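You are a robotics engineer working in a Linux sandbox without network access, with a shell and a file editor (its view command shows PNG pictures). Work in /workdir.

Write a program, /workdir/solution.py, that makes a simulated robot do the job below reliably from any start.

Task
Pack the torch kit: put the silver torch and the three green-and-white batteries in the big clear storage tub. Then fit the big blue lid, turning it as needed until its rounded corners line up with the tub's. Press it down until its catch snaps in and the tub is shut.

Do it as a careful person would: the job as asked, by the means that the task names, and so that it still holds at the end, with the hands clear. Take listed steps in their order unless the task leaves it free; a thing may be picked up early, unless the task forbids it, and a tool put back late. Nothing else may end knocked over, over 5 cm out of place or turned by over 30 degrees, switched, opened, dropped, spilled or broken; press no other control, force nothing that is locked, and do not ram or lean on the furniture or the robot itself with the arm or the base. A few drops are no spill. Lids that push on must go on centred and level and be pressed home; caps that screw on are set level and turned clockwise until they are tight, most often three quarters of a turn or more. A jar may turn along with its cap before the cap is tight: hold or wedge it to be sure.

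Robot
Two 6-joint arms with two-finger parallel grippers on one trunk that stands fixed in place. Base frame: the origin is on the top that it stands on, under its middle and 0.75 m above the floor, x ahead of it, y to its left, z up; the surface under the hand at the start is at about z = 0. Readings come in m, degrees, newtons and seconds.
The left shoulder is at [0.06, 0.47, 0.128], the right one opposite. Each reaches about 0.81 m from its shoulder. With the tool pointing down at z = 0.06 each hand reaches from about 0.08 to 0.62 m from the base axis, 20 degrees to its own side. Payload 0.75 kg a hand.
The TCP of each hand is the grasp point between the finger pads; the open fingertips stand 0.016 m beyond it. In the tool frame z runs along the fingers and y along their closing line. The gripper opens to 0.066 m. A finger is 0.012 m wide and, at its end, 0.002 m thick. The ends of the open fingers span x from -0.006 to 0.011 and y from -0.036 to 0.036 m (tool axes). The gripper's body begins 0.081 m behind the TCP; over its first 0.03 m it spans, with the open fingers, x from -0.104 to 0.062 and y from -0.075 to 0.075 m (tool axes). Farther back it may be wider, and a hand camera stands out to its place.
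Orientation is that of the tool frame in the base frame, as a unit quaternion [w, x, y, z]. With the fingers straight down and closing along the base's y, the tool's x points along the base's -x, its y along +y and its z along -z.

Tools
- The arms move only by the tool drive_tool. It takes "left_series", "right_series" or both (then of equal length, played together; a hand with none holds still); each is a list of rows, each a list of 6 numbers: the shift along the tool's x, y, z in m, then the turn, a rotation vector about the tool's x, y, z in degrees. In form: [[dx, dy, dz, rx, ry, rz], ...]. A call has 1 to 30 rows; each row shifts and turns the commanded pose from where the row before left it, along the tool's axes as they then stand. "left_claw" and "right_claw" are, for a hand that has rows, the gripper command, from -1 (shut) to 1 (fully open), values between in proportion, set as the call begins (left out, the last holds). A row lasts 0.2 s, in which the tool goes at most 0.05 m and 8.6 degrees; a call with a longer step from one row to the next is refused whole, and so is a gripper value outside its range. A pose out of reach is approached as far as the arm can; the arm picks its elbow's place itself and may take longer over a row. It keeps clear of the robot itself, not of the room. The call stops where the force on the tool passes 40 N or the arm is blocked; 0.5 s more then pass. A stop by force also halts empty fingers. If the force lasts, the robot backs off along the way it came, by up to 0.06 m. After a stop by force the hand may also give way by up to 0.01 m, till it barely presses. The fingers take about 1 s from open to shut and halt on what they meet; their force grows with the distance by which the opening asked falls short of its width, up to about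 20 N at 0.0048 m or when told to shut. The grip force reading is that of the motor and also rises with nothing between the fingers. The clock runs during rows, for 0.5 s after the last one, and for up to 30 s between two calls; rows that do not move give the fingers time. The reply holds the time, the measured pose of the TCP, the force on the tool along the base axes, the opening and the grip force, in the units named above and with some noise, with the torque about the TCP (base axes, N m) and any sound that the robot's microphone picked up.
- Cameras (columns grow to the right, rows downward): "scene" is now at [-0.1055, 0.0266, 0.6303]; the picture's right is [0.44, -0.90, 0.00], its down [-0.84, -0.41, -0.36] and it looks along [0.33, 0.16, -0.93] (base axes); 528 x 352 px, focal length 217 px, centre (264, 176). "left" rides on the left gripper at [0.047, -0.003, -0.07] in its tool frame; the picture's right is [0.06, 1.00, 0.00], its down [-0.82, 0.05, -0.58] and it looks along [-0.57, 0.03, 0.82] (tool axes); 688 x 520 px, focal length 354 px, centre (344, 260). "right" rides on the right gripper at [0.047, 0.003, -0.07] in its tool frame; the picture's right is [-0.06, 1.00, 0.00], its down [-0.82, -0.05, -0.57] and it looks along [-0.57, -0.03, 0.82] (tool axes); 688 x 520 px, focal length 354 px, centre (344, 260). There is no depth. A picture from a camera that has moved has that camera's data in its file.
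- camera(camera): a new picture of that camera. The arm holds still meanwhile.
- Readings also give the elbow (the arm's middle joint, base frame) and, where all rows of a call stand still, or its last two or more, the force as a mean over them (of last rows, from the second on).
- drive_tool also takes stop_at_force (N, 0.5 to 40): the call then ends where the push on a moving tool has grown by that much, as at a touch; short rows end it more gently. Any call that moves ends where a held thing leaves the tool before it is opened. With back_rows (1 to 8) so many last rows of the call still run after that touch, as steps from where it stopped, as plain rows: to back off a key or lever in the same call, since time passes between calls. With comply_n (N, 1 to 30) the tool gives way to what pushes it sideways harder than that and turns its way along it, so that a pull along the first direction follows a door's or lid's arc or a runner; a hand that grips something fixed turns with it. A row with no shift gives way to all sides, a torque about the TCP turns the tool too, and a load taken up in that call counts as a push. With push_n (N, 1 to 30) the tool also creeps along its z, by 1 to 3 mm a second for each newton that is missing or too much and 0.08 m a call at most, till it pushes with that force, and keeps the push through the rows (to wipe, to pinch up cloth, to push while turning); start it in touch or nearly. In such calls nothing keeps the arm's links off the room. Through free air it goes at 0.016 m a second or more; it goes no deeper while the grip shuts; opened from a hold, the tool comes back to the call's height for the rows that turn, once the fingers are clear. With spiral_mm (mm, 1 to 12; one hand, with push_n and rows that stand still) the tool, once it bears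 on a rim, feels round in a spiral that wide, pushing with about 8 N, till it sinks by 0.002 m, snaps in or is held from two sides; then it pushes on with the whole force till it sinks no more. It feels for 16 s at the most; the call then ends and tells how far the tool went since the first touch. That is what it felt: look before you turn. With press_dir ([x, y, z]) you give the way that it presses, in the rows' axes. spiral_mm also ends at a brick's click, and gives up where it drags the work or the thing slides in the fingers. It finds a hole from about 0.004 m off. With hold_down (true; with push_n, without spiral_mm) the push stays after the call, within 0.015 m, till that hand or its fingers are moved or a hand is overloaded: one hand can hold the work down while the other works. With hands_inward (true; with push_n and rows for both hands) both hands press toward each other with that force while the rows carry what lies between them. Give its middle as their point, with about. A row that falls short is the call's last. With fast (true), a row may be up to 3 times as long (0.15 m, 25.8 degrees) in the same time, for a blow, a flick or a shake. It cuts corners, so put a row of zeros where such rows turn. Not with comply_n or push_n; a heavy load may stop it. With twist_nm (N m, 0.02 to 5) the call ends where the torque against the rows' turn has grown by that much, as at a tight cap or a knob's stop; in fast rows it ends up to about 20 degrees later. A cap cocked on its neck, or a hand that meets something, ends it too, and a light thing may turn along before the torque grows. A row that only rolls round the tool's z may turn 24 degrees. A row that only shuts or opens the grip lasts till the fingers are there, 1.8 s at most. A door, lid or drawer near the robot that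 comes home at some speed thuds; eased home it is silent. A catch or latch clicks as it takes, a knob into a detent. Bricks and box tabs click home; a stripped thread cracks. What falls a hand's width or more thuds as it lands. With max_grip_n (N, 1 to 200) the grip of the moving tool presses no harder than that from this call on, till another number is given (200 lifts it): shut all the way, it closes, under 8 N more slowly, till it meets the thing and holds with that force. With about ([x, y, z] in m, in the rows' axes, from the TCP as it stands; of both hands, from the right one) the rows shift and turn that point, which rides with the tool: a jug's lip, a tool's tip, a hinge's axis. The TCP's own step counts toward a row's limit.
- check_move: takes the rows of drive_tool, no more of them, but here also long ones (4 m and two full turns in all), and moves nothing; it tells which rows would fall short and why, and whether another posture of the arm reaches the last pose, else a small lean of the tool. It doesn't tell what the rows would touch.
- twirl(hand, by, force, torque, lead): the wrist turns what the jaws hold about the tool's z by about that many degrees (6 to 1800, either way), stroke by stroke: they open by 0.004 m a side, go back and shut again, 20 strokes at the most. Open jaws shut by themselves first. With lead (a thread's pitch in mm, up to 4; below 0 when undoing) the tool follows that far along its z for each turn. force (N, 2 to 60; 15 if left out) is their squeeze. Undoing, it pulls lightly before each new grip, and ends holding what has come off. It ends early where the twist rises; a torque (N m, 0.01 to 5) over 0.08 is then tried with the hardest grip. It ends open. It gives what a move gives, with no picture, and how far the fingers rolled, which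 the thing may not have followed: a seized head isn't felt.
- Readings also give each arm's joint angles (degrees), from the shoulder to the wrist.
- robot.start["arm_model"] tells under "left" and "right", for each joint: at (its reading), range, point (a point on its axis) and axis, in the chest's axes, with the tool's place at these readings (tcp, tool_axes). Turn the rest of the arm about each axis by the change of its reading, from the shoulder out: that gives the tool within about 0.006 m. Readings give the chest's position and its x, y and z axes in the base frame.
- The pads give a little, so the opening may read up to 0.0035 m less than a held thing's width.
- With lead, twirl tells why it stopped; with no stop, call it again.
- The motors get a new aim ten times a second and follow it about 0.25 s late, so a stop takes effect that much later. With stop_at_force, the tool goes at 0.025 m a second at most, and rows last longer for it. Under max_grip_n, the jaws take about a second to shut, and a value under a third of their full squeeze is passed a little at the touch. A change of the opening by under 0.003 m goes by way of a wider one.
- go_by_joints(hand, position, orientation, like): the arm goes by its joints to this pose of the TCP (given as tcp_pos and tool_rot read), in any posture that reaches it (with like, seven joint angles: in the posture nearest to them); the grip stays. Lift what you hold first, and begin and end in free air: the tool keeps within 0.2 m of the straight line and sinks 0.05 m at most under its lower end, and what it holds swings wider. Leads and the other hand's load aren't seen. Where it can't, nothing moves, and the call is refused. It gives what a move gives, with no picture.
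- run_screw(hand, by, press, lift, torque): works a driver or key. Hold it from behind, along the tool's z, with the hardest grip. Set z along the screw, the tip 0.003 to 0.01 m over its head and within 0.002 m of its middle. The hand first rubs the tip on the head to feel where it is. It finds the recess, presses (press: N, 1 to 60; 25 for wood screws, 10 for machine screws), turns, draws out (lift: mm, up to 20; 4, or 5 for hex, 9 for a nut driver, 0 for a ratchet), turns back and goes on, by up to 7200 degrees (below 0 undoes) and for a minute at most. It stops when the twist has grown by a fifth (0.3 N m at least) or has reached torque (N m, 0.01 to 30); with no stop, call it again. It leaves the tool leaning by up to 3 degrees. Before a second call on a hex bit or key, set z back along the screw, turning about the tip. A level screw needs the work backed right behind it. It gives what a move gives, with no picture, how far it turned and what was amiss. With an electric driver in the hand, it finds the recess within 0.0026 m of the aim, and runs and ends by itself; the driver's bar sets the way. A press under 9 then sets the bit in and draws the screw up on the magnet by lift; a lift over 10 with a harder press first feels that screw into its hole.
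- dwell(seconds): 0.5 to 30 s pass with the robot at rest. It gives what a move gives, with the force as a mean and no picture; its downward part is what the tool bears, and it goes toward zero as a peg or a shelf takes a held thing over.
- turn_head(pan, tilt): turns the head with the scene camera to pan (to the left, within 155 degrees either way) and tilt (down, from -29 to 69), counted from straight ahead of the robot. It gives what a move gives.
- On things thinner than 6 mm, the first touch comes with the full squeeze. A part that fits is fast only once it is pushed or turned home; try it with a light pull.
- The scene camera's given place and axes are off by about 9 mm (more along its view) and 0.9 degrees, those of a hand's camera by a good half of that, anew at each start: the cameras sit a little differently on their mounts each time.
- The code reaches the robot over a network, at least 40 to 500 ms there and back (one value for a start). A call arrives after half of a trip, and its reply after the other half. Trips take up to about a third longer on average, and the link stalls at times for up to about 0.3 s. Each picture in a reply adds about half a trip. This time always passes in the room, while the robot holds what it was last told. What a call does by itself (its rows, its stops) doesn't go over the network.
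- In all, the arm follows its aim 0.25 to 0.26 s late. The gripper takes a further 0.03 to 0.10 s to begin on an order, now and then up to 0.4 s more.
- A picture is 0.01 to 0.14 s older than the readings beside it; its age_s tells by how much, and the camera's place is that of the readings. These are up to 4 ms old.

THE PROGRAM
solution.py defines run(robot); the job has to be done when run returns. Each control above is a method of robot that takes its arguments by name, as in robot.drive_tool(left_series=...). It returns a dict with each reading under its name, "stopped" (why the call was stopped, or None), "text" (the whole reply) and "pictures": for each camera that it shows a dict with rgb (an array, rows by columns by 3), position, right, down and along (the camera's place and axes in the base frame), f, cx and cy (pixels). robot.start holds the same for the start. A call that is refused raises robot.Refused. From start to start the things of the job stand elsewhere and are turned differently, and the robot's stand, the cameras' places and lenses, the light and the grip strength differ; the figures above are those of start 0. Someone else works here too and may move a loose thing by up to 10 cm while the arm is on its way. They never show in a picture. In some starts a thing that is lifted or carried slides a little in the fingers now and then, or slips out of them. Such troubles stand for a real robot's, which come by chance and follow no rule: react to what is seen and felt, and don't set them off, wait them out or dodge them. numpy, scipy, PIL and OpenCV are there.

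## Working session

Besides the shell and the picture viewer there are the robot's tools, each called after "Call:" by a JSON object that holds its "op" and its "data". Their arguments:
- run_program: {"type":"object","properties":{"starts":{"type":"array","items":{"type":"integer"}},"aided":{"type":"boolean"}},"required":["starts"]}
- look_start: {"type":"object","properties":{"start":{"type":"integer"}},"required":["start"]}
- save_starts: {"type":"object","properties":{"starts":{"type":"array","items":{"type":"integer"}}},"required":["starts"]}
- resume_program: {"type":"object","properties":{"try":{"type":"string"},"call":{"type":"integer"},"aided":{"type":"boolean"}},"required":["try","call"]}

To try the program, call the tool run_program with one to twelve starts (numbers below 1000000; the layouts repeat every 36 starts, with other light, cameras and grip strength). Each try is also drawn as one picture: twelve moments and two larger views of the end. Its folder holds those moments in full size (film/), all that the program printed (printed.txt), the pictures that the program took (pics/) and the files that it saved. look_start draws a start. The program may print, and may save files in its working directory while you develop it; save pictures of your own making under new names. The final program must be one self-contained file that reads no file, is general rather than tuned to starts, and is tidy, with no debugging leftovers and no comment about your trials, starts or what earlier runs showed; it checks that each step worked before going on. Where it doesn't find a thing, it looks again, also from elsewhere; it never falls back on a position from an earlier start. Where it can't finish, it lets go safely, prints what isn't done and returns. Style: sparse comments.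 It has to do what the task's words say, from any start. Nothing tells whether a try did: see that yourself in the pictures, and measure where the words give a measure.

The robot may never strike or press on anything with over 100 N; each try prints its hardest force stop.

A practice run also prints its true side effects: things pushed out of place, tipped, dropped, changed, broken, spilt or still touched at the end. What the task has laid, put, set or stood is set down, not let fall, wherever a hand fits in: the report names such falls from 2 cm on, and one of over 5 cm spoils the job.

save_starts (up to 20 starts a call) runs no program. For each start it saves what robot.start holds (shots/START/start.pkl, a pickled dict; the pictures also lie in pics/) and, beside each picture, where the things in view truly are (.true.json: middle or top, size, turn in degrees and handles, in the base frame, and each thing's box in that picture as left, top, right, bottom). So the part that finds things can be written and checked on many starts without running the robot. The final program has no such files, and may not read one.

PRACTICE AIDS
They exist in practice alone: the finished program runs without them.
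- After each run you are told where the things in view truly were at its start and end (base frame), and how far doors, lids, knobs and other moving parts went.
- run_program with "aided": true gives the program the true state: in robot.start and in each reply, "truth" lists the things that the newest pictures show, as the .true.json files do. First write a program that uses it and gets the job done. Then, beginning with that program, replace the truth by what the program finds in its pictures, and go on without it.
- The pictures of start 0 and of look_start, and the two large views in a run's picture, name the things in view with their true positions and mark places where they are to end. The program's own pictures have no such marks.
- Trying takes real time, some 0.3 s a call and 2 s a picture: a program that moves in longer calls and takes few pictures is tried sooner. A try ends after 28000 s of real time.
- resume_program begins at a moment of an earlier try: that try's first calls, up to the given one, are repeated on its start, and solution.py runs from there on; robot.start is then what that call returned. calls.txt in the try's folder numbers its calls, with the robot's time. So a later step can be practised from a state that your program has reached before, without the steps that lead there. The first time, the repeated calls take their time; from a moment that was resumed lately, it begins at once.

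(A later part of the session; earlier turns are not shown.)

Call:
{"op": "run_program", "data": {"starts": [35,5,10,1,4,13,25,18], "aided": true}}

```text
start 35: the program ran to its end; ended at 1277 s after 679 calls; force stops 0; side effects: none; picture: runs/042_start35/film.png
truly, at the start (base frame, m): torch middle [0.279, 0.219, 0.022], turned 23.0 degrees; clear storage tub middle [0.203, 0.02, 0.054], turned -90.0 degrees; battery middle [0.125, 0.225, 0.007], turned 78.0 degrees; battery middle [0.154, 0.421, 0.007], turned 37.0 degrees; battery middle [0.081, 0.384, 0.007], turned -94.0 degrees; surface spray bottle trigger middle [0.244, 0.57, 0.18], turned to -0.0 degrees (shut 0.0, open 20.0); surface spray bottle middle [0.275, 0.57, 0.112], turned 0.0 degrees; gift box lid middle [0.21, 0.77, 0.087], turned -84.0 degrees; blue tub lid middle [0.203, -0.27, 0.007], turned -90.0 degrees; gift box middle [0.21, 0.77, 0.039], turned -84.0 degrees; eraser middle [0.253, 0.4, 0.006], turned -90.0 degrees
truly, at the end (base frame, m): torch middle [0.204, 0.012, 0.026], turned 137.0 degrees; clear storage tub middle [0.206, 0.024, 0.054], turned -90.0 degrees; battery middle [0.253, 0.046, 0.011], turned -161.0 degrees; battery middle [0.225, 0.071, 0.011], turned -132.0 degrees; surface spray bottle trigger middle [0.244, 0.57, 0.18], turned to -0.0 degrees (shut 0.0, open 20.0); surface spray bottle middle [0.275, 0.57, 0.112], turned 0.0 degrees; eraser middle [0.253, 0.4, 0.006], turned -90.0 degrees; battery middle [0.295, -0.588, 0.011], turned -90.0 degrees; pink battery box lid middle [0.32, -0.609, 0.028], turned to -0.0 degrees (shut 0.0, open 110.0); pink battery box middle [0.32, -0.609, 0.011], turned -90.0 degrees; battery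 middle [0.346, -0.598, 0.011], turned -89.0 degrees; battery middle [0.319, -0.635, 0.011], turned -93.0 degrees; gift box lid middle [0.21, 0.77, 0.087], turned -84.0 degrees; gift box middle [0.21, 0.77, 0.039], turned -84.0 degrees
truly, parts that move: surface spray bottle trigger turns from 0 (shut) to 20 (open) degrees: -0 at the start, -0 to -0 on the way, -0 at the end; pink battery box lid turns from 0 (shut) to 110 (open) degrees: -0 at the start, -0 to -0 on the way, -0 at the end
Setback: the left arm fell short
Setback: the fingers did not get to the battery
Setback: the left arm fell short
The tub is shut.

start 5: the program ran to its end; ended at 1189 s after 464 calls; force stops 0; side effects: none; picture: runs/042_start5/film.png
truly, at the start (base frame, m): torch middle [0.25, 0.284, 0.022], turned 63.0 degrees; clear storage tub middle [0.24, 0.062, 0.054], turned -90.0 degrees; battery middle [0.096, 0.374, 0.007], turned 59.0 degrees; battery middle [0.145, 0.337, 0.007], turned -82.0 degrees; battery middle [0.16, 0.449, 0.007], turned 52.0 degrees; surface spray bottle trigger middle [0.244, 0.57, 0.18], turned to -0.0 degrees (shut 0.0, open 20.0); surface spray bottle middle [0.275, 0.57, 0.112], turned 0.0 degrees; gift box lid middle [0.21, 0.77, 0.087], turned -84.0 degrees; pink battery box lid middle [0.32, -0.609, 0.028], turned to -0.0 degrees (shut 0.0, open 110.0); battery middle [0.295, -0.588, 0.011], turned -90.0 degrees; battery middle [0.319, -0.635, 0.011], turned -93.0 degrees; gift box middle [0.21, 0.77, 0.039], turned -84.0 degrees; pink battery box middle [0.32, -0.609, 0.011], turned -90.0 degrees; battery middle [0.346, -0.598, 0.011], turned -89.0 degrees; eraser middle [0.29, 0.442, 0.006], turned -90.0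 degrees
truly, at the end (base frame, m): torch middle [0.236, 0.055, 0.026], turned 127.0 degrees; clear storage tub middle [0.234, 0.059, 0.054], turned -91.0 degrees; battery middle [0.196, 0.013, 0.011], turned -145.0 degrees; battery middle [0.297, 0.087, 0.011], turned 70.0 degrees; battery middle [0.152, 0.46, 0.007], turned 43.0 degrees; eraser middle [0.29, 0.442, 0.006], turned -90.0 degrees; surface spray bottle trigger middle [0.244, 0.57, 0.18], turned to -0.0 degrees (shut 0.0, open 20.0); surface spray bottle middle [0.275, 0.57, 0.112], turned 0.0 degrees; battery middle [0.295, -0.588, 0.011], turned -90.0 degrees; pink battery box lid middle [0.32, -0.609, 0.028], turned to -0.0 degrees (shut 0.0, open 110.0); pink battery box middle [0.32, -0.609, 0.011], turned -90.0 degrees; battery middle [0.346, -0.598, 0.011], turned -89.0 degrees; battery middle [0.319, -0.635, 0.011], turned -93.0 degrees; gift box lid middle [0.21, 0.77, 0.087], turned -84.0 degrees; blue tub lid middle [0.24, -0.228, 0.007], turned -90.0 degrees; gift box middle [0.21, 0.77, 0.039], turned -84.0 degrees
truly, parts that move: surface spray bottle trigger turns from 0 (shut) to 20 (open) degrees: -0 at the start, -0 to -0 on the way, -0 at the end; pink battery box lid turns from 0 (shut) to 110 (open) degrees: -0 at the start, -0 to -0 on the way, -0 at the end
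Setback: no way to move the battery
Setback: no way to move the battery
Setback: no way to move the battery
Setback: no way to move the battery
Setback: no way to move the battery
Setback: no way to move the battery
Setback: no way to move the battery
Setback: no way to move the battery
Setback: no way to move the battery
Setback: no way to move the battery
Setback: no way to move the battery
too many setbacks

start 10: the program ran to its end; ended at 764 s after 339 calls; force stops 0; side effects: none; picture: runs/042_start10/film.png
truly, at the start (base frame, m): torch middle [0.246, 0.054, 0.022], turned 171.0 degrees; clear storage tub middle [0.29, -0.116, 0.054], turned -90.0 degrees; battery middle [0.293, 0.26, 0.007], turned -135.0 degrees; battery middle [0.216, 0.132, 0.007], turned -160.0 degrees; battery middle [0.38, 0.178, 0.007], turned 47.0 degrees; eraser middle [0.34, 0.264, 0.006], turned -90.0 degrees; blue tub lid middle [0.29, -0.406, 0.007], turned -90.0 degrees
truly, at the end (base frame, m): torch middle [0.299, -0.133, 0.025], turned 42.0 degrees; clear storage tub middle [0.295, -0.118, 0.054], turned -89.0 degrees; battery middle [0.236, -0.108, 0.011], turned 99.0 degrees; battery middle [0.34, -0.181, 0.011], turned 138.0 degrees; battery middle [0.262, -0.057, 0.011], turned 16.0 degrees; surface spray bottle trigger middle [0.294, 0.57, 0.18], turned to -0.0 degrees (shut 0.0, open 20.0); surface spray bottle middle [0.325, 0.57, 0.112], turned 0.0 degrees; battery middle [0.344, -0.588, 0.011], turned -90.0 degrees; pink battery box lid middle [0.37, -0.61, 0.028], turned to -0.0 degrees (shut 0.0, open 110.0); pink battery box middle [0.37, -0.61, 0.011], turned -90.0 degrees; battery middle [0.396, -0.598, 0.011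], turned -89.0 degrees; battery middle [0.369, -0.635, 0.011], turned -93.0 degrees; eraser middle [0.34, 0.264, 0.006], turned -90.0 degrees; gift box middle [0.26, 0.77, 0.039], turned -84.0 degrees; blue tub lid middle [0.295, -0.118, 0.107], turned -89.0 degrees
truly, parts that move: surface spray bottle trigger turns from 0 (shut) to 20 (open) degrees: -0 at the start, -0 to -0 on the way, -0 at the end; pink battery box lid turns from 0 (shut) to 110 (open) degrees: -0 at the start, -0 to -0 on the way, -0 at the end; catch slides from 0 (shut) to 2 (open) mm: -0 at the start, -0 to -0 on the way, -0 at the end
Setback: the tub has been moved
The tub is shut.

start 1: the program ran to its end; ended at 1190 s after 566 calls; force stops 0; side effects: none; picture: runs/042_start1/film.png
truly, at the start (base frame, m): torch middle [0.231, 0.256, 0.022], turned -16.0 degrees; clear storage tub middle [0.191, 0.07, 0.054], turned -90.0 degrees; battery middle [0.047, 0.389, 0.007], turned 8.0 degrees; battery middle [0.309, 0.468, 0.007], turned -41.0 degrees; battery middle [0.184, 0.393, 0.007], turned 54.0 degrees; blue tub lid middle [0.191, -0.22, 0.007], turned -90.0 degrees; eraser middle [0.241, 0.45, 0.006], turned -90.0 degrees
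truly, at the end (base frame, m): clear storage tub middle [0.194, 0.068, 0.054], turned -91.0 degrees; eraser middle [0.241, 0.45, 0.006], turned -90.0 degrees; surface spray bottle middle [0.325, 0.62, 0.112], turned 0.0 degrees; battery middle [0.345, -0.538, 0.011], turned -90.0 degrees; pink battery box lid middle [0.37, -0.559, 0.028], turned to -0.0 degrees (shut 0.0, open 110.0); pink battery box middle [0.37, -0.559, 0.011], turned -90.0 degrees; battery middle [0.369, -0.585, 0.011], turned -93.0 degrees; battery middle [0.396, -0.548, 0.011], turned -89.0 degrees; gift box lid middle [0.26, 0.82, 0.087], turned -84.0 degrees; blue tub lid middle [0.194, 0.069, 0.107], turned -91.0 degrees
truly, parts that move: pink battery box lid turns from 0 (shut) to 110 (open) degrees: -0 at the start, -0 to -0 on the way, -0 at the end; surface spray bottle trigger turns from 0 (shut) to 20 (open) degrees: -0 at the start, -0 to -0 on the way, -0 at the end
Setback: the torch is not under the hand
Setback: no torch where one was expected
Setback: the tub does not stay in place
Setback: the tub has been moved
The tub is shut.

start 4: the program ran to its end; ended at 764 s after 341 calls; force stops 0; side effects: none; picture: runs/042_start4/film.png
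truly, at the start (base frame, m): torch middle [0.174, 0.22, 0.022], turned -90.0 degrees; clear storage tub middle [0.184, 0.02, 0.054], turned -90.0 degrees; battery middle [0.074, 0.186, 0.007], turned -155.0 degrees; battery middle [0.253, 0.333, 0.007], turned -20.0 degrees; battery middle [-0.001, 0.387, 0.007], turned 116.0 degrees; surface spray bottle trigger middle [0.294, 0.57, 0.18], turned to -0.0 degrees (shut 0.0, open 20.0); surface spray bottle middle [0.325, 0.57, 0.112], turned 0.0 degrees; blue tub lid middle [0.184, -0.27, 0.007], turned -90.0 degrees; eraser middle [0.234, 0.4, 0.006], turned -90.0 degrees; gift box lid middle [0.26, 0.77, 0.087], turned -84.0 degrees; gift box middle [0.26, 0.77, 0.039], turned -84.0 degrees
truly, at the end (base frame, m): torch middle [0.187, 0.043, 0.026], turned -126.0 degrees; clear storage tub middle [0.182, 0.031, 0.054], turned -90.0 degrees; battery middle [0.129, 0.073, 0.011], turned -49.0 degrees; surface spray bottle trigger middle [0.294, 0.57, 0.18], turned to -0.0 degrees (shut 0.0, open 20.0); surface spray bottle middle [0.325, 0.57, 0.112], turned 0.0 degrees; eraser middle [0.234, 0.4, 0.006], turned -90.0 degrees; battery middle [0.345, -0.588, 0.011], turned -90.0 degrees; pink battery box lid middle [0.37, -0.609, 0.028], turned to -0.0 degrees (shut 0.0, open 110.0); pink battery box middle [0.37, -0.609, 0.011], turned -90.0 degrees; gift box lid middle [0.26, 0.77, 0.087], turned -84.0 degrees; battery middle [0.369, -0.635, 0.011], turned -93.0 degrees; battery middle [0.396, -0.598, 0.011], turned -89.0 degrees; gift box middle [0.26, 0.77, 0.039], turned -84.0 degrees
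truly, parts that move: surface spray bottle trigger turns from 0 (shut) to 20 (open) degrees: -0 at the start, -0 to -0 on the way, -0 at the end; pink battery box lid turns from 0 (shut) to 110 (open) degrees: -0 at the start, -0 to -0 on the way, -0 at the end
Setback: the torch is not under the hand
The tub is shut.

start 13: the program ran to its end; ended at 779 s after 389 calls; force stops 0; side effects: none; picture: runs/042_start13/film.png
truly, at the start (base frame, m): torch middle [0.173, 0.197, 0.022], turned 13.0 degrees; clear storage tub middle [0.185, 0.02, 0.054], turned -90.0 degrees; battery middle [0.041, 0.272, 0.007], turned 18.0 degrees; battery middle [0.153, 0.427, 0.007], turned 67.0 degrees; battery middle [0.282, 0.308, 0.007], turned -100.0 degrees; surface spray bottle trigger middle [0.294, 0.57, 0.18], turned to -0.0 degrees (shut 0.0, open 20.0); surface spray bottle middle [0.325, 0.57, 0.112], turned 0.0 degrees; blue tub lid middle [0.185, -0.27, 0.007], turned -90.0 degrees; eraser middle [0.235, 0.4, 0.006], turned -90.0 degrees; gift box lid middle [0.26, 0.77, 0.087], turned -84.0 degrees; gift box middle [0.26, 0.77, 0.039], turned -84.0 degrees
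truly, at the end (base frame, m): torch middle [0.185, 0.022, 0.026], turned 40.0 degrees; clear storage tub middle [0.188, 0.032, 0.054], turned -90.0 degrees; battery middle [0.14, 0.077, 0.011], turned 128.0 degrees; battery middle [0.179, 0.084, 0.011], turned -75.0 degrees; surface spray bottle trigger middle [0.294, 0.57, 0.18], turned to -0.0 degrees (shut 0.0, open 20.0); surface spray bottle middle [0.325, 0.57, 0.112], turned 0.0 degrees; eraser middle [0.235, 0.4, 0.006], turned -90.0 degrees; battery middle [0.344, -0.588, 0.011], turned -90.0 degrees; pink battery box lid middle [0.37, -0.61, 0.028], turned to -0.0 degrees (shut 0.0, open 110.0); pink battery box middle [0.37, -0.61, 0.011], turned -90.0 degrees; gift box lid middle [0.26, 0.77, 0.087], turned -84.0 degrees; battery middle [0.396, -0.598, 0.011], turned -89.0 degrees; battery middle [0.369, -0.635, 0.011], turned -93.0 degrees; gift box middle [0.26, 0.77, 0.039], turned -84.0 degrees
truly, parts that move: surface spray bottle trigger turns from 0 (shut) to 20 (open) degrees: -0 at the start, -0 to -0 on the way, -0 at the end; pink battery box lid turns from 0 (shut) to 110 (open) degrees: -0 at the start, -0 to -0 on the way, -0 at the end
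The tub is shut.

start 25: the program ran to its end; ended at 776 s after 331 calls; force stops 0; side effects: none; picture: runs/042_start25/film.png
truly, at the start (base frame, m): torch middle [0.312, 0.293, 0.022], turned -8.0 degrees; clear storage tub middle [0.282, 0.068, 0.054], turned -95.0 degrees; battery middle [0.186, 0.5, 0.007], turned -20.0 degrees; battery middle [0.3, 0.38, 0.007], turned 145.0 degrees; battery middle [0.147, 0.41, 0.007], turned 29.0 degrees; blue tub lid middle [0.29, -0.203, 0.007], turned -90.0 degrees
truly, at the end (base frame, m): clear storage tub middle [0.288, 0.058, 0.054], turned -94.0 degrees; surface spray bottle trigger middle [0.294, 0.57, 0.18], turned to -0.0 degrees (shut 0.0, open 20.0); surface spray bottle middle [0.325, 0.57, 0.112], turned 0.0 degrees; eraser middle [0.34, 0.467, 0.006], turned -90.0 degrees; battery middle [0.345, -0.588, 0.011], turned -90.0 degrees; pink battery box lid middle [0.37, -0.609, 0.028], turned to -0.0 degrees (shut 0.0, open 110.0); gift box lid middle [0.26, 0.77, 0.087], turned -84.0 degrees; pink battery box middle [0.37, -0.609, 0.011], turned -90.0 degrees; battery middle [0.369, -0.635, 0.011], turned -93.0 degrees; battery middle [0.396, -0.598, 0.011], turned -89.0 degrees; gift box middle [0.26, 0.77, 0.039], turned -84.0 degrees
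truly, parts that move: pink battery box lid turns from 0 (shut) to 110 (open) degrees: -0 at the start, -0 to -0 on the way, -0 at the end; surface spray bottle trigger turns from 0 (shut) to 20 (open) degrees: -0 at the start, -0 to -0 on the way, -0 at the end
The tub is shut.

start 18: the program ran to its end; ended at 752 s after 286 calls; force stops 0; side effects: none; picture: runs/042_start18/film.png
truly, at the start (base frame, m): torch middle [0.249, 0.258, 0.022], turned 2.0 degrees; clear storage tub middle [0.29, 0.099, 0.054], turned -90.0 degrees; battery middle [0.127, 0.279, 0.007], turned 59.0 degrees; battery middle [0.221, 0.326, 0.007], turned 126.0 degrees; battery middle [0.16, 0.411, 0.007], turned 169.0 degrees; blue tub lid middle [0.29, -0.191, 0.007], turned -90.0 degrees; surface spray bottle trigger middle [0.294, 0.57, 0.18], turned to -0.0 degrees (shut 0.0, open 20.0); eraser middle [0.34, 0.479, 0.006], turned -90.0 degrees; surface spray bottle middle [0.325, 0.57, 0.112], turned 0.0 degrees
truly, at the end (base frame, m): clear storage tub middle [0.292, 0.1, 0.054], turned -89.0 degrees; surface spray bottle trigger middle [0.294, 0.57, 0.18], turned to -0.0 degrees (shut 0.0, open 20.0); surface spray bottle middle [0.325, 0.57, 0.112], turned 0.0 degrees; eraser middle [0.34, 0.479, 0.006], turned -90.0 degrees; battery middle [0.345, -0.588, 0.011], turned -90.0 degrees; pink battery box lid middle [0.37, -0.609, 0.028], turned to -0.0 degrees (shut 0.0, open 110.0); gift box lid middle [0.26, 0.77, 0.087], turned -84.0 degrees; pink battery box middle [0.37, -0.609, 0.011], turned -90.0 degrees; battery middle [0.396, -0.598, 0.011], turned -89.0 degrees; battery middle [0.369, -0.635, 0.011], turned -93.0 degrees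; gift box middle [0.26, 0.77, 0.039], turned -84.0 degrees; blue tub lid middle [0.292, 0.1, 0.106], turned -89.0 degrees
truly, parts that move: surface spray bottle trigger turns from 0 (shut) to 20 (open) degrees: -0 at the start, -0 to -0 on the way, -0 at the end; pink battery box lid turns from 0 (shut) to 110 (open) degrees: -0 at the start, -0 to -0 on the way, -0 at the end
The tub is shut.
```

```bash
cd /workdir; cut -c1-220 runs/042_start5/log.txt | sed -n 5,80p
```

```text
[ 165 #53] kit ['torch at [256. 292.  18.] err [6. 8. 0.] yaw -2.2 sc 0.74', 'battery at [141. 336.   7.] err [-3.9 -0.8  0. ] yaw 0.1 sc 0.70', 'battery at [ 94. 373.   7.] err [-2.2 -0.5  0. ] yaw -3.8 sc 0.61', 'batte
[ 176 #56]  see l torch at [252. 282.  18.] err [ 2. -2.  0.] yaw -2.2 sc 0.80 el 58
[ 176 #56]  grip left elbow 119 c0.2 lean 14 roll 0 w 0.0294 0.054 place left elbow 64 c0.7 lean 14 roll 3 [246.5  42.9  21.9]
[ 188 #63]  agreement 0.67
[ 208 #74]  took w 0.0269 from-plan [ 0.4 -0.8  3.4] torch at [260. 291.  70.] err [-1.6 -2.   3.2] yaw -2.1 sc 0.80
[ 212 #76]  swung 0.0 z 287 [(array([17.3,  2.6, -7.1]), 1)]
[ 219 #79]  swung 0.0 z 296 [(array([11.1,  1.8, -4.1]), 4)]
[ 242 #89]  laid pos-plan [ 1.7 -2.   4.5] lean 15 F [-2.9, 5.1, 2.1]
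[ 258 #94]  see l battery at [ 94. 376.   7.] err [-1.9  1.9  0. ] yaw 0.8 sc 0.77 el 55
[ 267 #99]  grip left elbow 124 c3.2 lean 29 roll 8 w 0.014 0.036 place left elbow 78 c1.4 lean 17 roll 11 [272.8  82.4  34.7]
[ 267 #100]  drag? ('left elbow 117 c2.7 lean 42 roll 0', 0.032)
[ 284 #104]  shove ('left elbow 119 c0.8 lean 21 roll 0', 'left elbow 124 c1.8 lean 24 roll 12', array([ 65., 329.,  19.]), array([ 64., -10.,   0.]))
[ 288 #107]  see l battery at [143. 338.   7.] err [-1.6  0.7  0. ] yaw 2.3 sc 0.81 el 62
[ 299 #111]  see l battery at [ 93. 375.   7.] err [-2.6  1.1  0. ] yaw 0.5 sc 0.76 el 56
[ 313 #115]  shove ('left elbow 124 c0.1 lean 14 roll 0', 'left elbow 126 c2.5 lean 27 roll 24', array([ 59., 333.,  21.]), array([ 59., -27.,   0.]))
[ 319 #121]  see l battery at [142. 337.   7.] err [-3.4  0.1  0. ] yaw 2.8 sc 0.79 el 55
[ 339 #130]  took w 0.0127 from-plan [1.1 0.5 2. ] battery at [145. 326.  58.] err [-2.3  1.6  1.5] yaw -0.7 sc 0.81
[ 353 #137]  laid pos-plan [-0.3  0.6 -0.5] lean 27 F [4.4, 2.6, 11.7]
[ 385 #150]  see l battery at [122. 373.   7.] err [-2.7  0.8  0. ] yaw -0.8 sc 0.78 el 57
[ 392 #155]  grip left elbow 125 c1.3 lean 21 roll 0 w 0.014 0.032 place left elbow 67 c1.4 lean 9 roll 1 [266.6  99.   30.4]
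[ 392 #157]  grip left elbow 125 c1.3 lean 21 roll 0 w 0.014 0.032 place left elbow 64 c1.2 lean 12 roll 10 [273.2  93.9  32.1]
[ 411 #164]  see l battery at [123. 374.   7.] err [-2.3  1.6  0. ] yaw -0.9 sc 0.75 el 79
[ 433 #175]  took w 0.0128 from-plan [ 2.1  2.9 -0.4] battery at [130. 361.  57.] err [-4.1  4.7  6.6] yaw -1.0 sc 0.78
[ 444 #179]  tub moved 7.3 tub at [235.  53.   0.] err [-3.4 -2.9  0. ] yaw 0.5 sc 205.00
[ 471 #189]  laid pos-plan [ 1.4 -2.4 -2.3] lean 15 F [-5.1, 19.3, 17.8]
[ 487 #194]  see l battery at [159. 450.   7.] err [-0.7  1.3  0. ] yaw -2.5 sc 0.65 el 56
[ 491 #196]  grip left elbow 124 c6.4 lean 31 roll 24 w 0.014 0.036 place left elbow 86 c1.0 lean 19 roll 12 [287.2  75.1  30.5]
[ 491 #197]  drag? ('left elbow 124 c6.4 lean 31 roll 24', 0.036)
[ 504 #199]  shove ('left elbow 115 c0.4 lean 21 roll 0', 'left elbow 125 c6.0 lean 24 roll 12', array([172., 395.,  19.]), array([29., 34.,  0.]))
[ 509 #202]  see l battery at [237. 298.   7.] err [-2.5 -0.8  0. ] yaw 2.0 sc 0.78 el 84
[ 516 #205]  see l battery at [160. 448.   7.] err [-0.4 -0.6  0. ] yaw -0.1 sc 0.63 el 69
[ 531 #207]  shove ('left elbow 114 c0.5 lean 21 roll 0', 'left elbow 125 c5.1 lean 24 roll 12', array([175., 393.,  19.]), array([28., 35.,  0.]))
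[ 546 #214]  see l battery at [237. 299.   7.] err [-1.9  0.5  0. ] yaw 1.5 sc 0.77 el 48
[ 570 #227]  took w 0.0128 from-plan [-2.   2.2  3.8] battery at [223. 287.  62.] err [-0.9  0.3  3.9] yaw -0.6 sc 0.78
[ 600 #236]  laid pos-plan [0.7 0.1 1.6] lean 24 F [-2.0, 2.4, -1.7]
[ 633 #248]  see l battery at [157. 451.   7.] err [-1.3 -0.4  0. ] yaw -2.6 sc 0.62 el 55
[ 637 #252]  grip left elbow 120 c9.0 lean 36 roll 24 w 0.014 0.036 place left elbow 66 c2.1 lean 10 roll 0 [197.3  39.   40.2]
[ 637 #255]  drag? ('left elbow 120 c9.0 lean 36 roll 24', 0.036)
[ 653 #257]  shove ('left elbow 123 c0.3 lean 21 roll 0', 'left elbow 126 c6.5 lean 21 roll 0', array([171., 396.,  17.]), array([29., 34.,  0.]))
[ 657 #260]  see l battery at [212. 303.   7.] err [-3.   1.2  0. ] yaw -8.2 sc 0.72 el 67
[ 665 #263]  see l battery at [156. 451.   7.] err [-1.5  0.2  0. ] yaw -2.0 sc 0.62 el 73
[ 685 #265]  shove ('left elbow 125 c0.5 lean 35 roll 0', 'left elbow 119 c5.5 lean 35 roll 0', array([173., 395.,  17.]), array([29., 34.,  0.]))
[ 694 #271]  see l battery at [213. 303.   7.] err [-1.6  0.6  0. ] yaw -0.7 sc 0.70 el 66
[ 715 #281]  took w 0.0128 from-plan [ 0.5 -1.7 -0.3] battery at [182. 284.  56.] err [-2.5 -0.4 -0.6] yaw 0.1 sc 0.72
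[ 738 #291]  laid pos-plan [-0.3  0.4 -0.2] lean 34 F [4.2, -3.0, 9.0]
[ 782 #305]  see l battery at [150. 460.   7.] err [-1.6 -0.2  0. ] yaw -1.2 sc 0.60 el 67
[ 782 #305]  drag? None
[ 782 #305]  shove None
[ 801 #308]  see l battery at [229. 303.   7.] err [-2.2 -1.1  0. ] yaw 0.8 sc 0.77 el 72
[ 801 #308]  grip left elbow 123 c0.1 lean 0 roll 0 w 0.014 0.032 place left elbow 125 c0.1 lean 0 roll 0 [216.9 303.7  16. ]
[ 811 #314]  see l battery at [229. 303.   7.] err [-2.3 -1.1  0. ] yaw 1.3 sc 0.78 el 72
[ 834 #326]  took w 0.0128 from-plan [ 0.1 -1.1  1.9] battery at [229. 302.  58.] err [-2.3 -2.   2. ] yaw 0.6 sc 0.77
[ 850 #334]  laid pos-plan [-0.8  1.   1.6] lean 0 F [-1.2, 0.2, 2.5]
[ 859 #339]  see l battery at [151. 460.   7.] err [-1.2  0.1  0. ] yaw -1.0 sc 0.55 el 74
[ 859 #339]  drag? None
[ 859 #339]  shove None
[ 859 #339] Setback: no way to move the battery
[ 859 #339] recover
[ 878 #344]  see l battery at [151. 459.   7.] err [-0.7 -0.5  0. ] yaw 0.9 sc 0.53 el 75
[ 878 #344]  drag? None
[ 878 #344]  shove None
[ 878 #344] Setback: no way to move the battery
[ 878 #344] recover
[ 897 #348]  see l battery at [151. 460.   7.] err [-0.9  0.1  0. ] yaw -0.5 sc 0.53 el 73
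[ 897 #348]  drag? None
[ 897 #348]  shove None
[ 897 #348] Setback: no way to move the battery
[ 897 #348] recover
[ 916 #353]  see l battery at [151. 460.   7.] err [-1.4  0.2  0. ] yaw -1.1 sc 0.54 el 71
[ 916 #353]  drag? None
[ 916 #353]  shove None
[ 916 #353] Setback: no way to move the battery
[ 916 #353] recover
[ 936 #359]  see l battery at [151. 460.   7.] err [-0.7  0.5  0. ] yaw -0.6 sc 0.53 el 71
[ 936 #359]  drag? None
[ 936 #359]  shove None
```

```bash
cd /workdir && for s in 35 10 1 4 13 25 18; do echo "== $s"; grep "stock" runs/042_start$s/log.txt | tail -1 | grep -o "hidden [0-9]\|[a-z]* at [^e]*err \[[^]]*\]" | tr '\n' ';'; echo; grep misfit runs/042_start$s/log.txt | tail -1 | cut -c1-170; done; cut -c1-200 runs/042_start35/log.txt | sed -n 12,95p
```

```text
== 35
hidden 0;torch at [212.  12.  18.] err [ 8.6  4.6 -4. ];battery at [153. -31.   7.] err [ 3.3  3.1 -4. ];battery at [226.  65.   7.] err [ 2.  -0.8 -4. ];battery at [254.  41.   7.] err [ 2.1 -0.2 -4. ];
[1267 #676]  misfit 0.1 [7.4 1.7] seen [  0.3   7.3 101. ] tw [ 0.3 -0.2  0.1] sc 103/124 TRUE [  0.   0. 100.] yaw -1 tilt 0
== 10
hidden 0;torch at [ 294. -135.   18.] err [-3.7 -1.9 -3. ];battery at [ 339. -189.    7.] err [ 1.4 -7.5 -4. ];battery at [261. -60.   7.] err [ 1.9 -6.8 -4. ];battery at [ 230. -111.    7.] err [-5.1 -3.5 -4. ];
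[ 756 #337]  misfit 0.1 [3.2 0.6] seen [ 2.1 -1.5 99.9] tw [-0.1  0.2  1.2] sc 99/162 TRUE [  0.   0. 100.] yaw 0 tilt 0
== 1
hidden 0;torch at [185.  66.  18.] err [-4.9 -3.9 -4. ];battery at [150.  17.   7.] err [-3.8  6.8 -4. ];battery at [253.  83.   7.] err [-4.3  1.6 -4. ];battery at [220. 128.   7.] err [-0.8  3.3 -4. ];
[1174 #563]  misfit 0.1 [2.7 1.5] seen [  1.8  -1.5 101.2] tw [0.  0.2 0.7] sc 101/162 TRUE [  0.   1. 100.] yaw 0 tilt 0
== 4
hidden 0;torch at [180.  33.  18.] err [-4.7 -0.1 -4. ];battery at [130.  63.   7.] err [ 3.6  0.7 -4. ];battery at [245.  35.   7.] err [ 5.7  1.5 -4. ];battery at [210. -30.   7.] err [20.4 -7.6 -4. ];
[ 754 #338]  misfit 0.1 [9.5 0.2] seen [ 1.   9.  99.9] tw [ 0.  -0.1  0.8] sc 101/185 TRUE [  0.   0. 100.] yaw 0 tilt 0
== 13
hidden 0;torch at [186.  13.  18.] err [ 3.2 -1.1 -4. ];battery at [141.  68.   7.] err [ 2.9 -0.8 -4. ];battery at [182.  77.   7.] err [ 5.2  2.3 -4. ];battery at [232. -23.   7.] err [ 5.  -2.9 -4. ];
[ 770 #387]  misfit 0.1 [11.1  0.5] seen [ 1.4 10.6 99.9] tw [-0.1 -0.1 -0.9] sc 48/175 TRUE [ 0.  0. 99.] yaw 0 tilt 0
== 25
hidden 0;torch at [292.  67.  18.] err [10.3 -8.2 -4. ];battery at [234.  60.   7.] err [11.6  4.2 -4. ];battery at [260.  -4.   7.] err [10.8 -1.2 -4. ];battery at [347.  73.   7.] err [ -1.4 -19.   -4. ];
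[ 768 #329]  misfit 0.1 [13.2  3.4] seen [ 8.6 -9.3 97.8] tw [-0.1  0.5  1. ] sc 68/133 TRUE [ 0.  0. 99.] yaw 1 tilt 0
== 18
hidden 0;torch at [297.  94.  18.] err [ 6.8  8.  -4. ];battery at [240. 101.   7.] err [ 7.8 -3.7 -4. ];battery at [240. 151.   7.] err [ 5.1 -4.6 -4. ];battery at [357.  38.   7.] err [ 32.6 -16.6  -4. ];
[ 742 #284]  misfit 0.1 [6.4 3.9] seen [ 4.4 -3.9 96.8] tw [-0.3  0.2 -1.1] sc 76/103 TRUE [ 0.  0. 99.] yaw 0 tilt 0
[ 234 #90]  laid pos-plan [-0.5 -2.1  3.1] lean 17 F [-1.3, 4.1, 3.4]
[ 251 #95]  see l battery at [157. 421.   7.] err [3.4 0.5 0. ] yaw -1.1 sc 0.69 el 59
[ 255 #97]  grip left elbow 122 c6.2 lean 29 roll 8 w 0.014 0.036 place left elbow 74 c1.4 lean 13 roll 10 [235.5  51.2  37.3]
[ 255 #98]  drag? ('left elbow 122 c6.2 lean 29 roll 8', 0.036)
[ 274 #100]  shove ('left elbow 138 c0.4 lean 21 roll 0', 'left elbow 123 c2.2 lean 24 roll 12', array([204., 448.,  19.]), array([ -0., -65.,   0.]))
[ 279 #103]  see l battery at [127. 226.   7.] err [1.8 1.  0. ] yaw -1.7 sc 0.77 el 88
[ 285 #106]  see l battery at [158. 422.   7.] err [4.1 0.7 0. ] yaw 0.1 sc 0.56 el 53
[ 305 #108]  shove ('left elbow 138 c0.4 lean 21 roll 0', 'left elbow 123 c2.5 lean 24 roll 12', array([204., 449.,  19.]), array([  1., -65.,   0.]))
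[ 312 #114]  see l battery at [127. 227.   7.] err [2.2 2.  0. ] yaw -1.1 sc 0.75 el 46
[ 332 #124]  took w 0.0127 from-plan [-1.2 -0.5  1.8] battery at [131. 247.  60.] err [3.4 0.5 0.8] yaw -0.6 sc 0.77
[ 349 #132]  laid pos-plan [-1.3  0.2 -0.3] lean 24 F [4.7, -4.5, 9.1]
[ 384 #148]  see l battery at [151. 384.   7.] err [ 3.9 -0.1  0. ] yaw 0.4 sc 0.71 el 52
[ 392 #154]  grip left elbow 121 c2.2 lean 24 roll 12 w 0.014 0.032 place left elbow 65 c0.9 lean 12 roll 3 [161.5  -1.7  30.7]
[ 392 #159]  grip left elbow 124 c1.9 lean 22 roll 8 w 0.014 0.032 place left elbow 69 c1.2 lean 21 roll 1 [165.9 -15.1  22.8]
[ 409 #162]  see l battery at [149. 385.   7.] err [2.3 1.5 0. ] yaw 0.2 sc 0.77 el 78
[ 429 #173]  took w 0.0127 from-plan [ 0.9 -0.5 -1.5] battery at [170. 382.  57.] err [2.5 1.9 5.6] yaw -4.6 sc 0.71
[ 455 #184]  laid pos-plan [-1.6 -2.   0.2] lean 21 F [-0.9, 8.2, 12.7]
[ 472 #189]  see l battery at [ 82. 384.   7.] err [1.2 0.5 0. ] yaw -0.7 sc 0.72 el 55
[ 477 #214]  grip left elbow 120 c7.3 lean 41 roll 24 w 0.014 0.032 place left elbow 76 c2.6 lean 25 roll 15 [189.4 -22.2  37.8]
[ 477 #244]  drag? None
[ 500 #246]  shove ('left elbow 118 c0.8 lean 27 roll 0', 'left elbow 124 c4.0 lean 27 roll 0', array([ 57., 345.,  17.]), array([90., -7.,  0.]))
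[ 504 #249]  see l battery at [197. 267.   7.] err [1.8 0.9 0. ] yaw -2.0 sc 0.76 el 80
[ 512 #252]  see l battery at [ 83. 384.   7.] err [1.7 0.  0. ] yaw -0.7 sc 0.78 el 63
[ 521 #254]  shove ('left elbow 119 c0.4 lean 27 roll 0', 'left elbow 124 c3.7 lean 27 roll 0', array([ 57., 345.,  17.]), array([90., -7.,  0.]))
[ 529 #260]  see l battery at [197. 266.   7.] err [2.1 0.1 0. ] yaw -2.2 sc 0.56 el 75
[ 547 #269]  took w 0.0129 from-plan [ 1.9 -2.2 -1.3] battery at [176. 251.  55.] err [ 2.7  0.5 -0.7] yaw 0.8 sc 0.76
[ 562 #278]  laid pos-plan [ -0.6 -14.9  27.3] lean 30 F [9.6, 4.3, -9.9]
[ 605 #296]  see l battery at [ 82. 385.   7.] err [1.1 0.5 0. ] yaw 0.3 sc 0.75 el 63
[ 609 #307]  grip left elbow 120 c7.0 lean 38 roll 16 w 0.014 0.032 place left elbow 63 c1.1 lean 20 roll 5 [228.6  51.9  36.6]
[ 609 #311]  drag? ('left elbow 118 c5.5 lean 45 roll 18', 0.032)
[ 623 #313]  shove ('left elbow 126 c0.3 lean 35 roll 0', 'left elbow 120 c3.1 lean 35 roll 0', array([ 57., 343.,  17.]), array([90., -6.,  0.]))
[ 628 #316]  see l battery at [200. 251.   7.] err [2.2 0.2 0. ] yaw -2.4 sc 0.76 el 82
[ 637 #319]  see l battery at [ 83. 384.   7.] err [1.7 0.4 0. ] yaw -0.8 sc 0.79 el 65
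[ 648 #321]  shove ('left elbow 127 c0.6 lean 42 roll 0', 'left elbow 117 c2.9 lean 42 roll 0', array([ 57., 342.,  16.]), array([90., -7.,  0.]))
[ 656 #327]  see l battery at [200. 251.   7.] err [ 1.6 -0.2  0. ] yaw -1.3 sc 0.61 el 62
[ 674 #336]  took w 0.0131 from-plan [ 1.7 -0.3 -2. ] battery at [156. 246.  52.] err [ 4.2 -0.1 -2. ] yaw -1.4 sc 0.76
[ 694 #346]  laid pos-plan [  3.9 -12.3  22.1] lean 43 F [6.7, 1.0, -12.8]
[ 698 #351] drive trouble the left arm fell short aim [-73.8  16.8 123.2  13.8  80.6  12.3] read [-92.5  12.6 125.9   1.5  81.2   0.4] rows 30 pos [ 59.2 330.1  44.8]
[ 698 #351] Setback: the left arm fell short
[ 698 #351] recover
[ 730 #362]  see l battery at [ 83. 385.   7.] err [1.8 0.5 0. ] yaw -0.7 sc 0.76 el 75
[ 735 #365]  grip left elbow 122 c5.6 lean 35 roll 8 w 0.014 0.032 place left elbow 78 c1.8 lean 16 roll 11 [237.5  73.3  40.4]
[ 735 #366]  drag? ('left elbow 118 c5.2 lean 42 roll 6', 0.032)
[ 747 #368]  shove ('left elbow 137 c0.3 lean 35 roll 0', 'left elbow 120 c3.3 lean 35 roll 0', array([ 57., 344.,  17.]), array([90., -7.,  0.]))
[ 752 #371]  see l battery at [ 83. 384.   7.] err [ 2.2 -0.3  0. ] yaw -1.4 sc 0.78 el 54
[ 758 #375]  drag? ('left elbow 118 c5.0 lean 43 roll 12', 0.032)
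[ 764 #381]  see l battery at [ 83. 384.   7.] err [ 2.2 -0.1  0. ] yaw -1.2 sc 0.79 el 58
[ 778 #390] Setback: the fingers did not get to the battery
[ 778 #390] recover
[ 787 #395]  see l battery at [ 83. 384.   7.] err [2.1 0.3 0. ] yaw -1.2 sc 0.80 el 58
[ 792 #407]  grip left elbow 117 c6.9 lean 42 roll 8 w 0.014 0.032 place left elbow 64 c1.7 lean 25 roll 4 [226.2  62.9  36.3]
[ 792 #413]  drag? ('left elbow 118 c5.6 lean 45 roll 18', 0.032)
[ 808 #415]  shove ('left elbow 138 c0.6 lean 42 roll 0', 'left elbow 117 c2.9 lean 42 roll 0', array([ 57., 342.,  16.]), array([90.,  8.,  0.]))
[ 813 #418]  see l battery at [181. 268.   7.] err [ 2.  -0.7  0. ] yaw -2.2 sc 0.79 el 56
[ 818 #421]  see l battery at [ 83. 384.   7.] err [ 2.3 -0.1  0. ] yaw -1.3 sc 0.79 el 56
[ 829 #423]  shove ('left elbow 137 c0.4 lean 35 roll 0', 'left elbow 120 c3.0 lean 35 roll 0', array([ 57., 343.,  17.]), array([90.,  7.,  0.]))
[ 837 #429]  see l battery at [181. 269.   7.] err [ 2.3 -0.3  0. ] yaw -1.0 sc 0.63 el 67
[ 856 #439]  took w 0.0129 from-plan [-0.3 -0.2 -2.1] battery at [147. 273.  54.] err [ 2.7  0.1 -1.7] yaw -1.1 sc 0.79
[ 880 #451]  laid pos-plan [ -3.8 -17.4  22.5] lean 35 F [13.1, -9.4, -13.3]
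[ 886 #456] drive trouble the left arm fell short aim [-73.9   8.5 129.3  12.   75.7  13.4] read [-92.2   7.4 128.3  -0.7  77.4  -1.5] rows 30 pos [ 52.5 327.6  46.3]
[ 886 #456] Setback: the left arm fell short
[ 886 #456] recover
[ 916 #469]  see l battery at [ 83. 385.   7.] err [1.7 0.6 0. ] yaw -0.3 sc 0.75 el 71
[ 921 #484]  grip left elbow 117 c6.4 lean 47 roll 24 w 0.014 0.032 place left elbow 62 c2.7 lean 19 roll 6 [193.9 -19.3  45.6]
[ 921 #486]  drag? ('left elbow 118 c5.2 lean 43 roll 12', 0.032)
[ 936 #488]  shove ('left elbow 124 c0.3 lean 35 roll 0', 'left elbow 120 c3.2 lean 35 roll 0', array([ 58., 344.,  17.]), array([90., -7.,  0.]))
[ 940 #491]  see l battery at [ 83. 384.   7.] err [2.1 0.4 0. ] yaw -1.5 sc 0.78 el 64
[ 946 #498]  drag? ('left elbow 121 c5.6 lean 38 roll 16', 0.032)
[ 953 #504]  see l battery at [ 82. 384.   7.] err [1.2 0.3 0. ] yaw 0.4 sc 0.71 el 64
[ 986 #523]  dragged
[ 991 #526]  see l battery at [ 86. 348.   7.] err [2.2 0.6 0. ] yaw 0.8 sc 0.80 el 75
[ 996 #529]  grip left elbow 126 c0.7 lean 21 roll 6 w 0.014 0.032 place left elbow 68 c1.1 lean 13 roll 4 [255.4  36.5  26.3]
[ 996 #530]  grip left elbow 122 c0.4 lean 27 roll 0 w 0.014 0.032 place left elbow 61 c1.1 lean 16 roll 0 [226.1  71.4  27. ]
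[1003 #536]  see l battery at [ 86. 347.   7.] err [1.6 0.5 0. ] yaw 0.4 sc 0.83 el 79
[1023 #546]  took w 0.0129 from-plan [-0.1  3.7 -0.9] battery at [ 94. 327.  56.] err [ 2.6  4.3 -0.8] yaw -0.5 sc 0.80
[1048 #558]  laid pos-plan [ 1.  -1.2 -0.2] lean 15 F [1.6, -9.0, 7.4]
[1060 #563]  see l battery at [196. 260.   7.] err [3.1 0.5 0. ] yaw -2.9 sc 0.77 el 72
[1060 #563]  grip left elbow 118 c0.2 lean 7 roll 0 w 0.014 0.032 place left elbow 52 c1.1 lean 9 roll 6 [258.2  40.   21.5]
[1072 #569]  see l battery at [196. 260.   7.] err [3.2 0.5 0. ] yaw -1.1 sc 0.75 el 64
[1094 #581]  took w 0.0128 from-plan [-0.4 -0.7  0.8] battery at [203. 262.  58.] err [2.9 0.  0.3] yaw -0.6 sc 0.77
[1108 #586]  tub moved 8.6 tub at [203.  23.   0.] err [0.3 0.7 0. ] yaw 2.3 sc 187.00
[1115 #590]  tub moved 6.2 tub at [203.  22.   0.] err [ 0.  -0.3  0. ] yaw -1.4 sc 212.00
[1121 #594]  tub moved 6.7 tub at [203.  23.   0.] err [0.3 0.7 0. ] yaw 2.6 sc 178.00
[1138 #605]  laid pos-plan [-0.8 -1.1  1.8] lean 8 F [-1.7, 5.2, 4.0]
```

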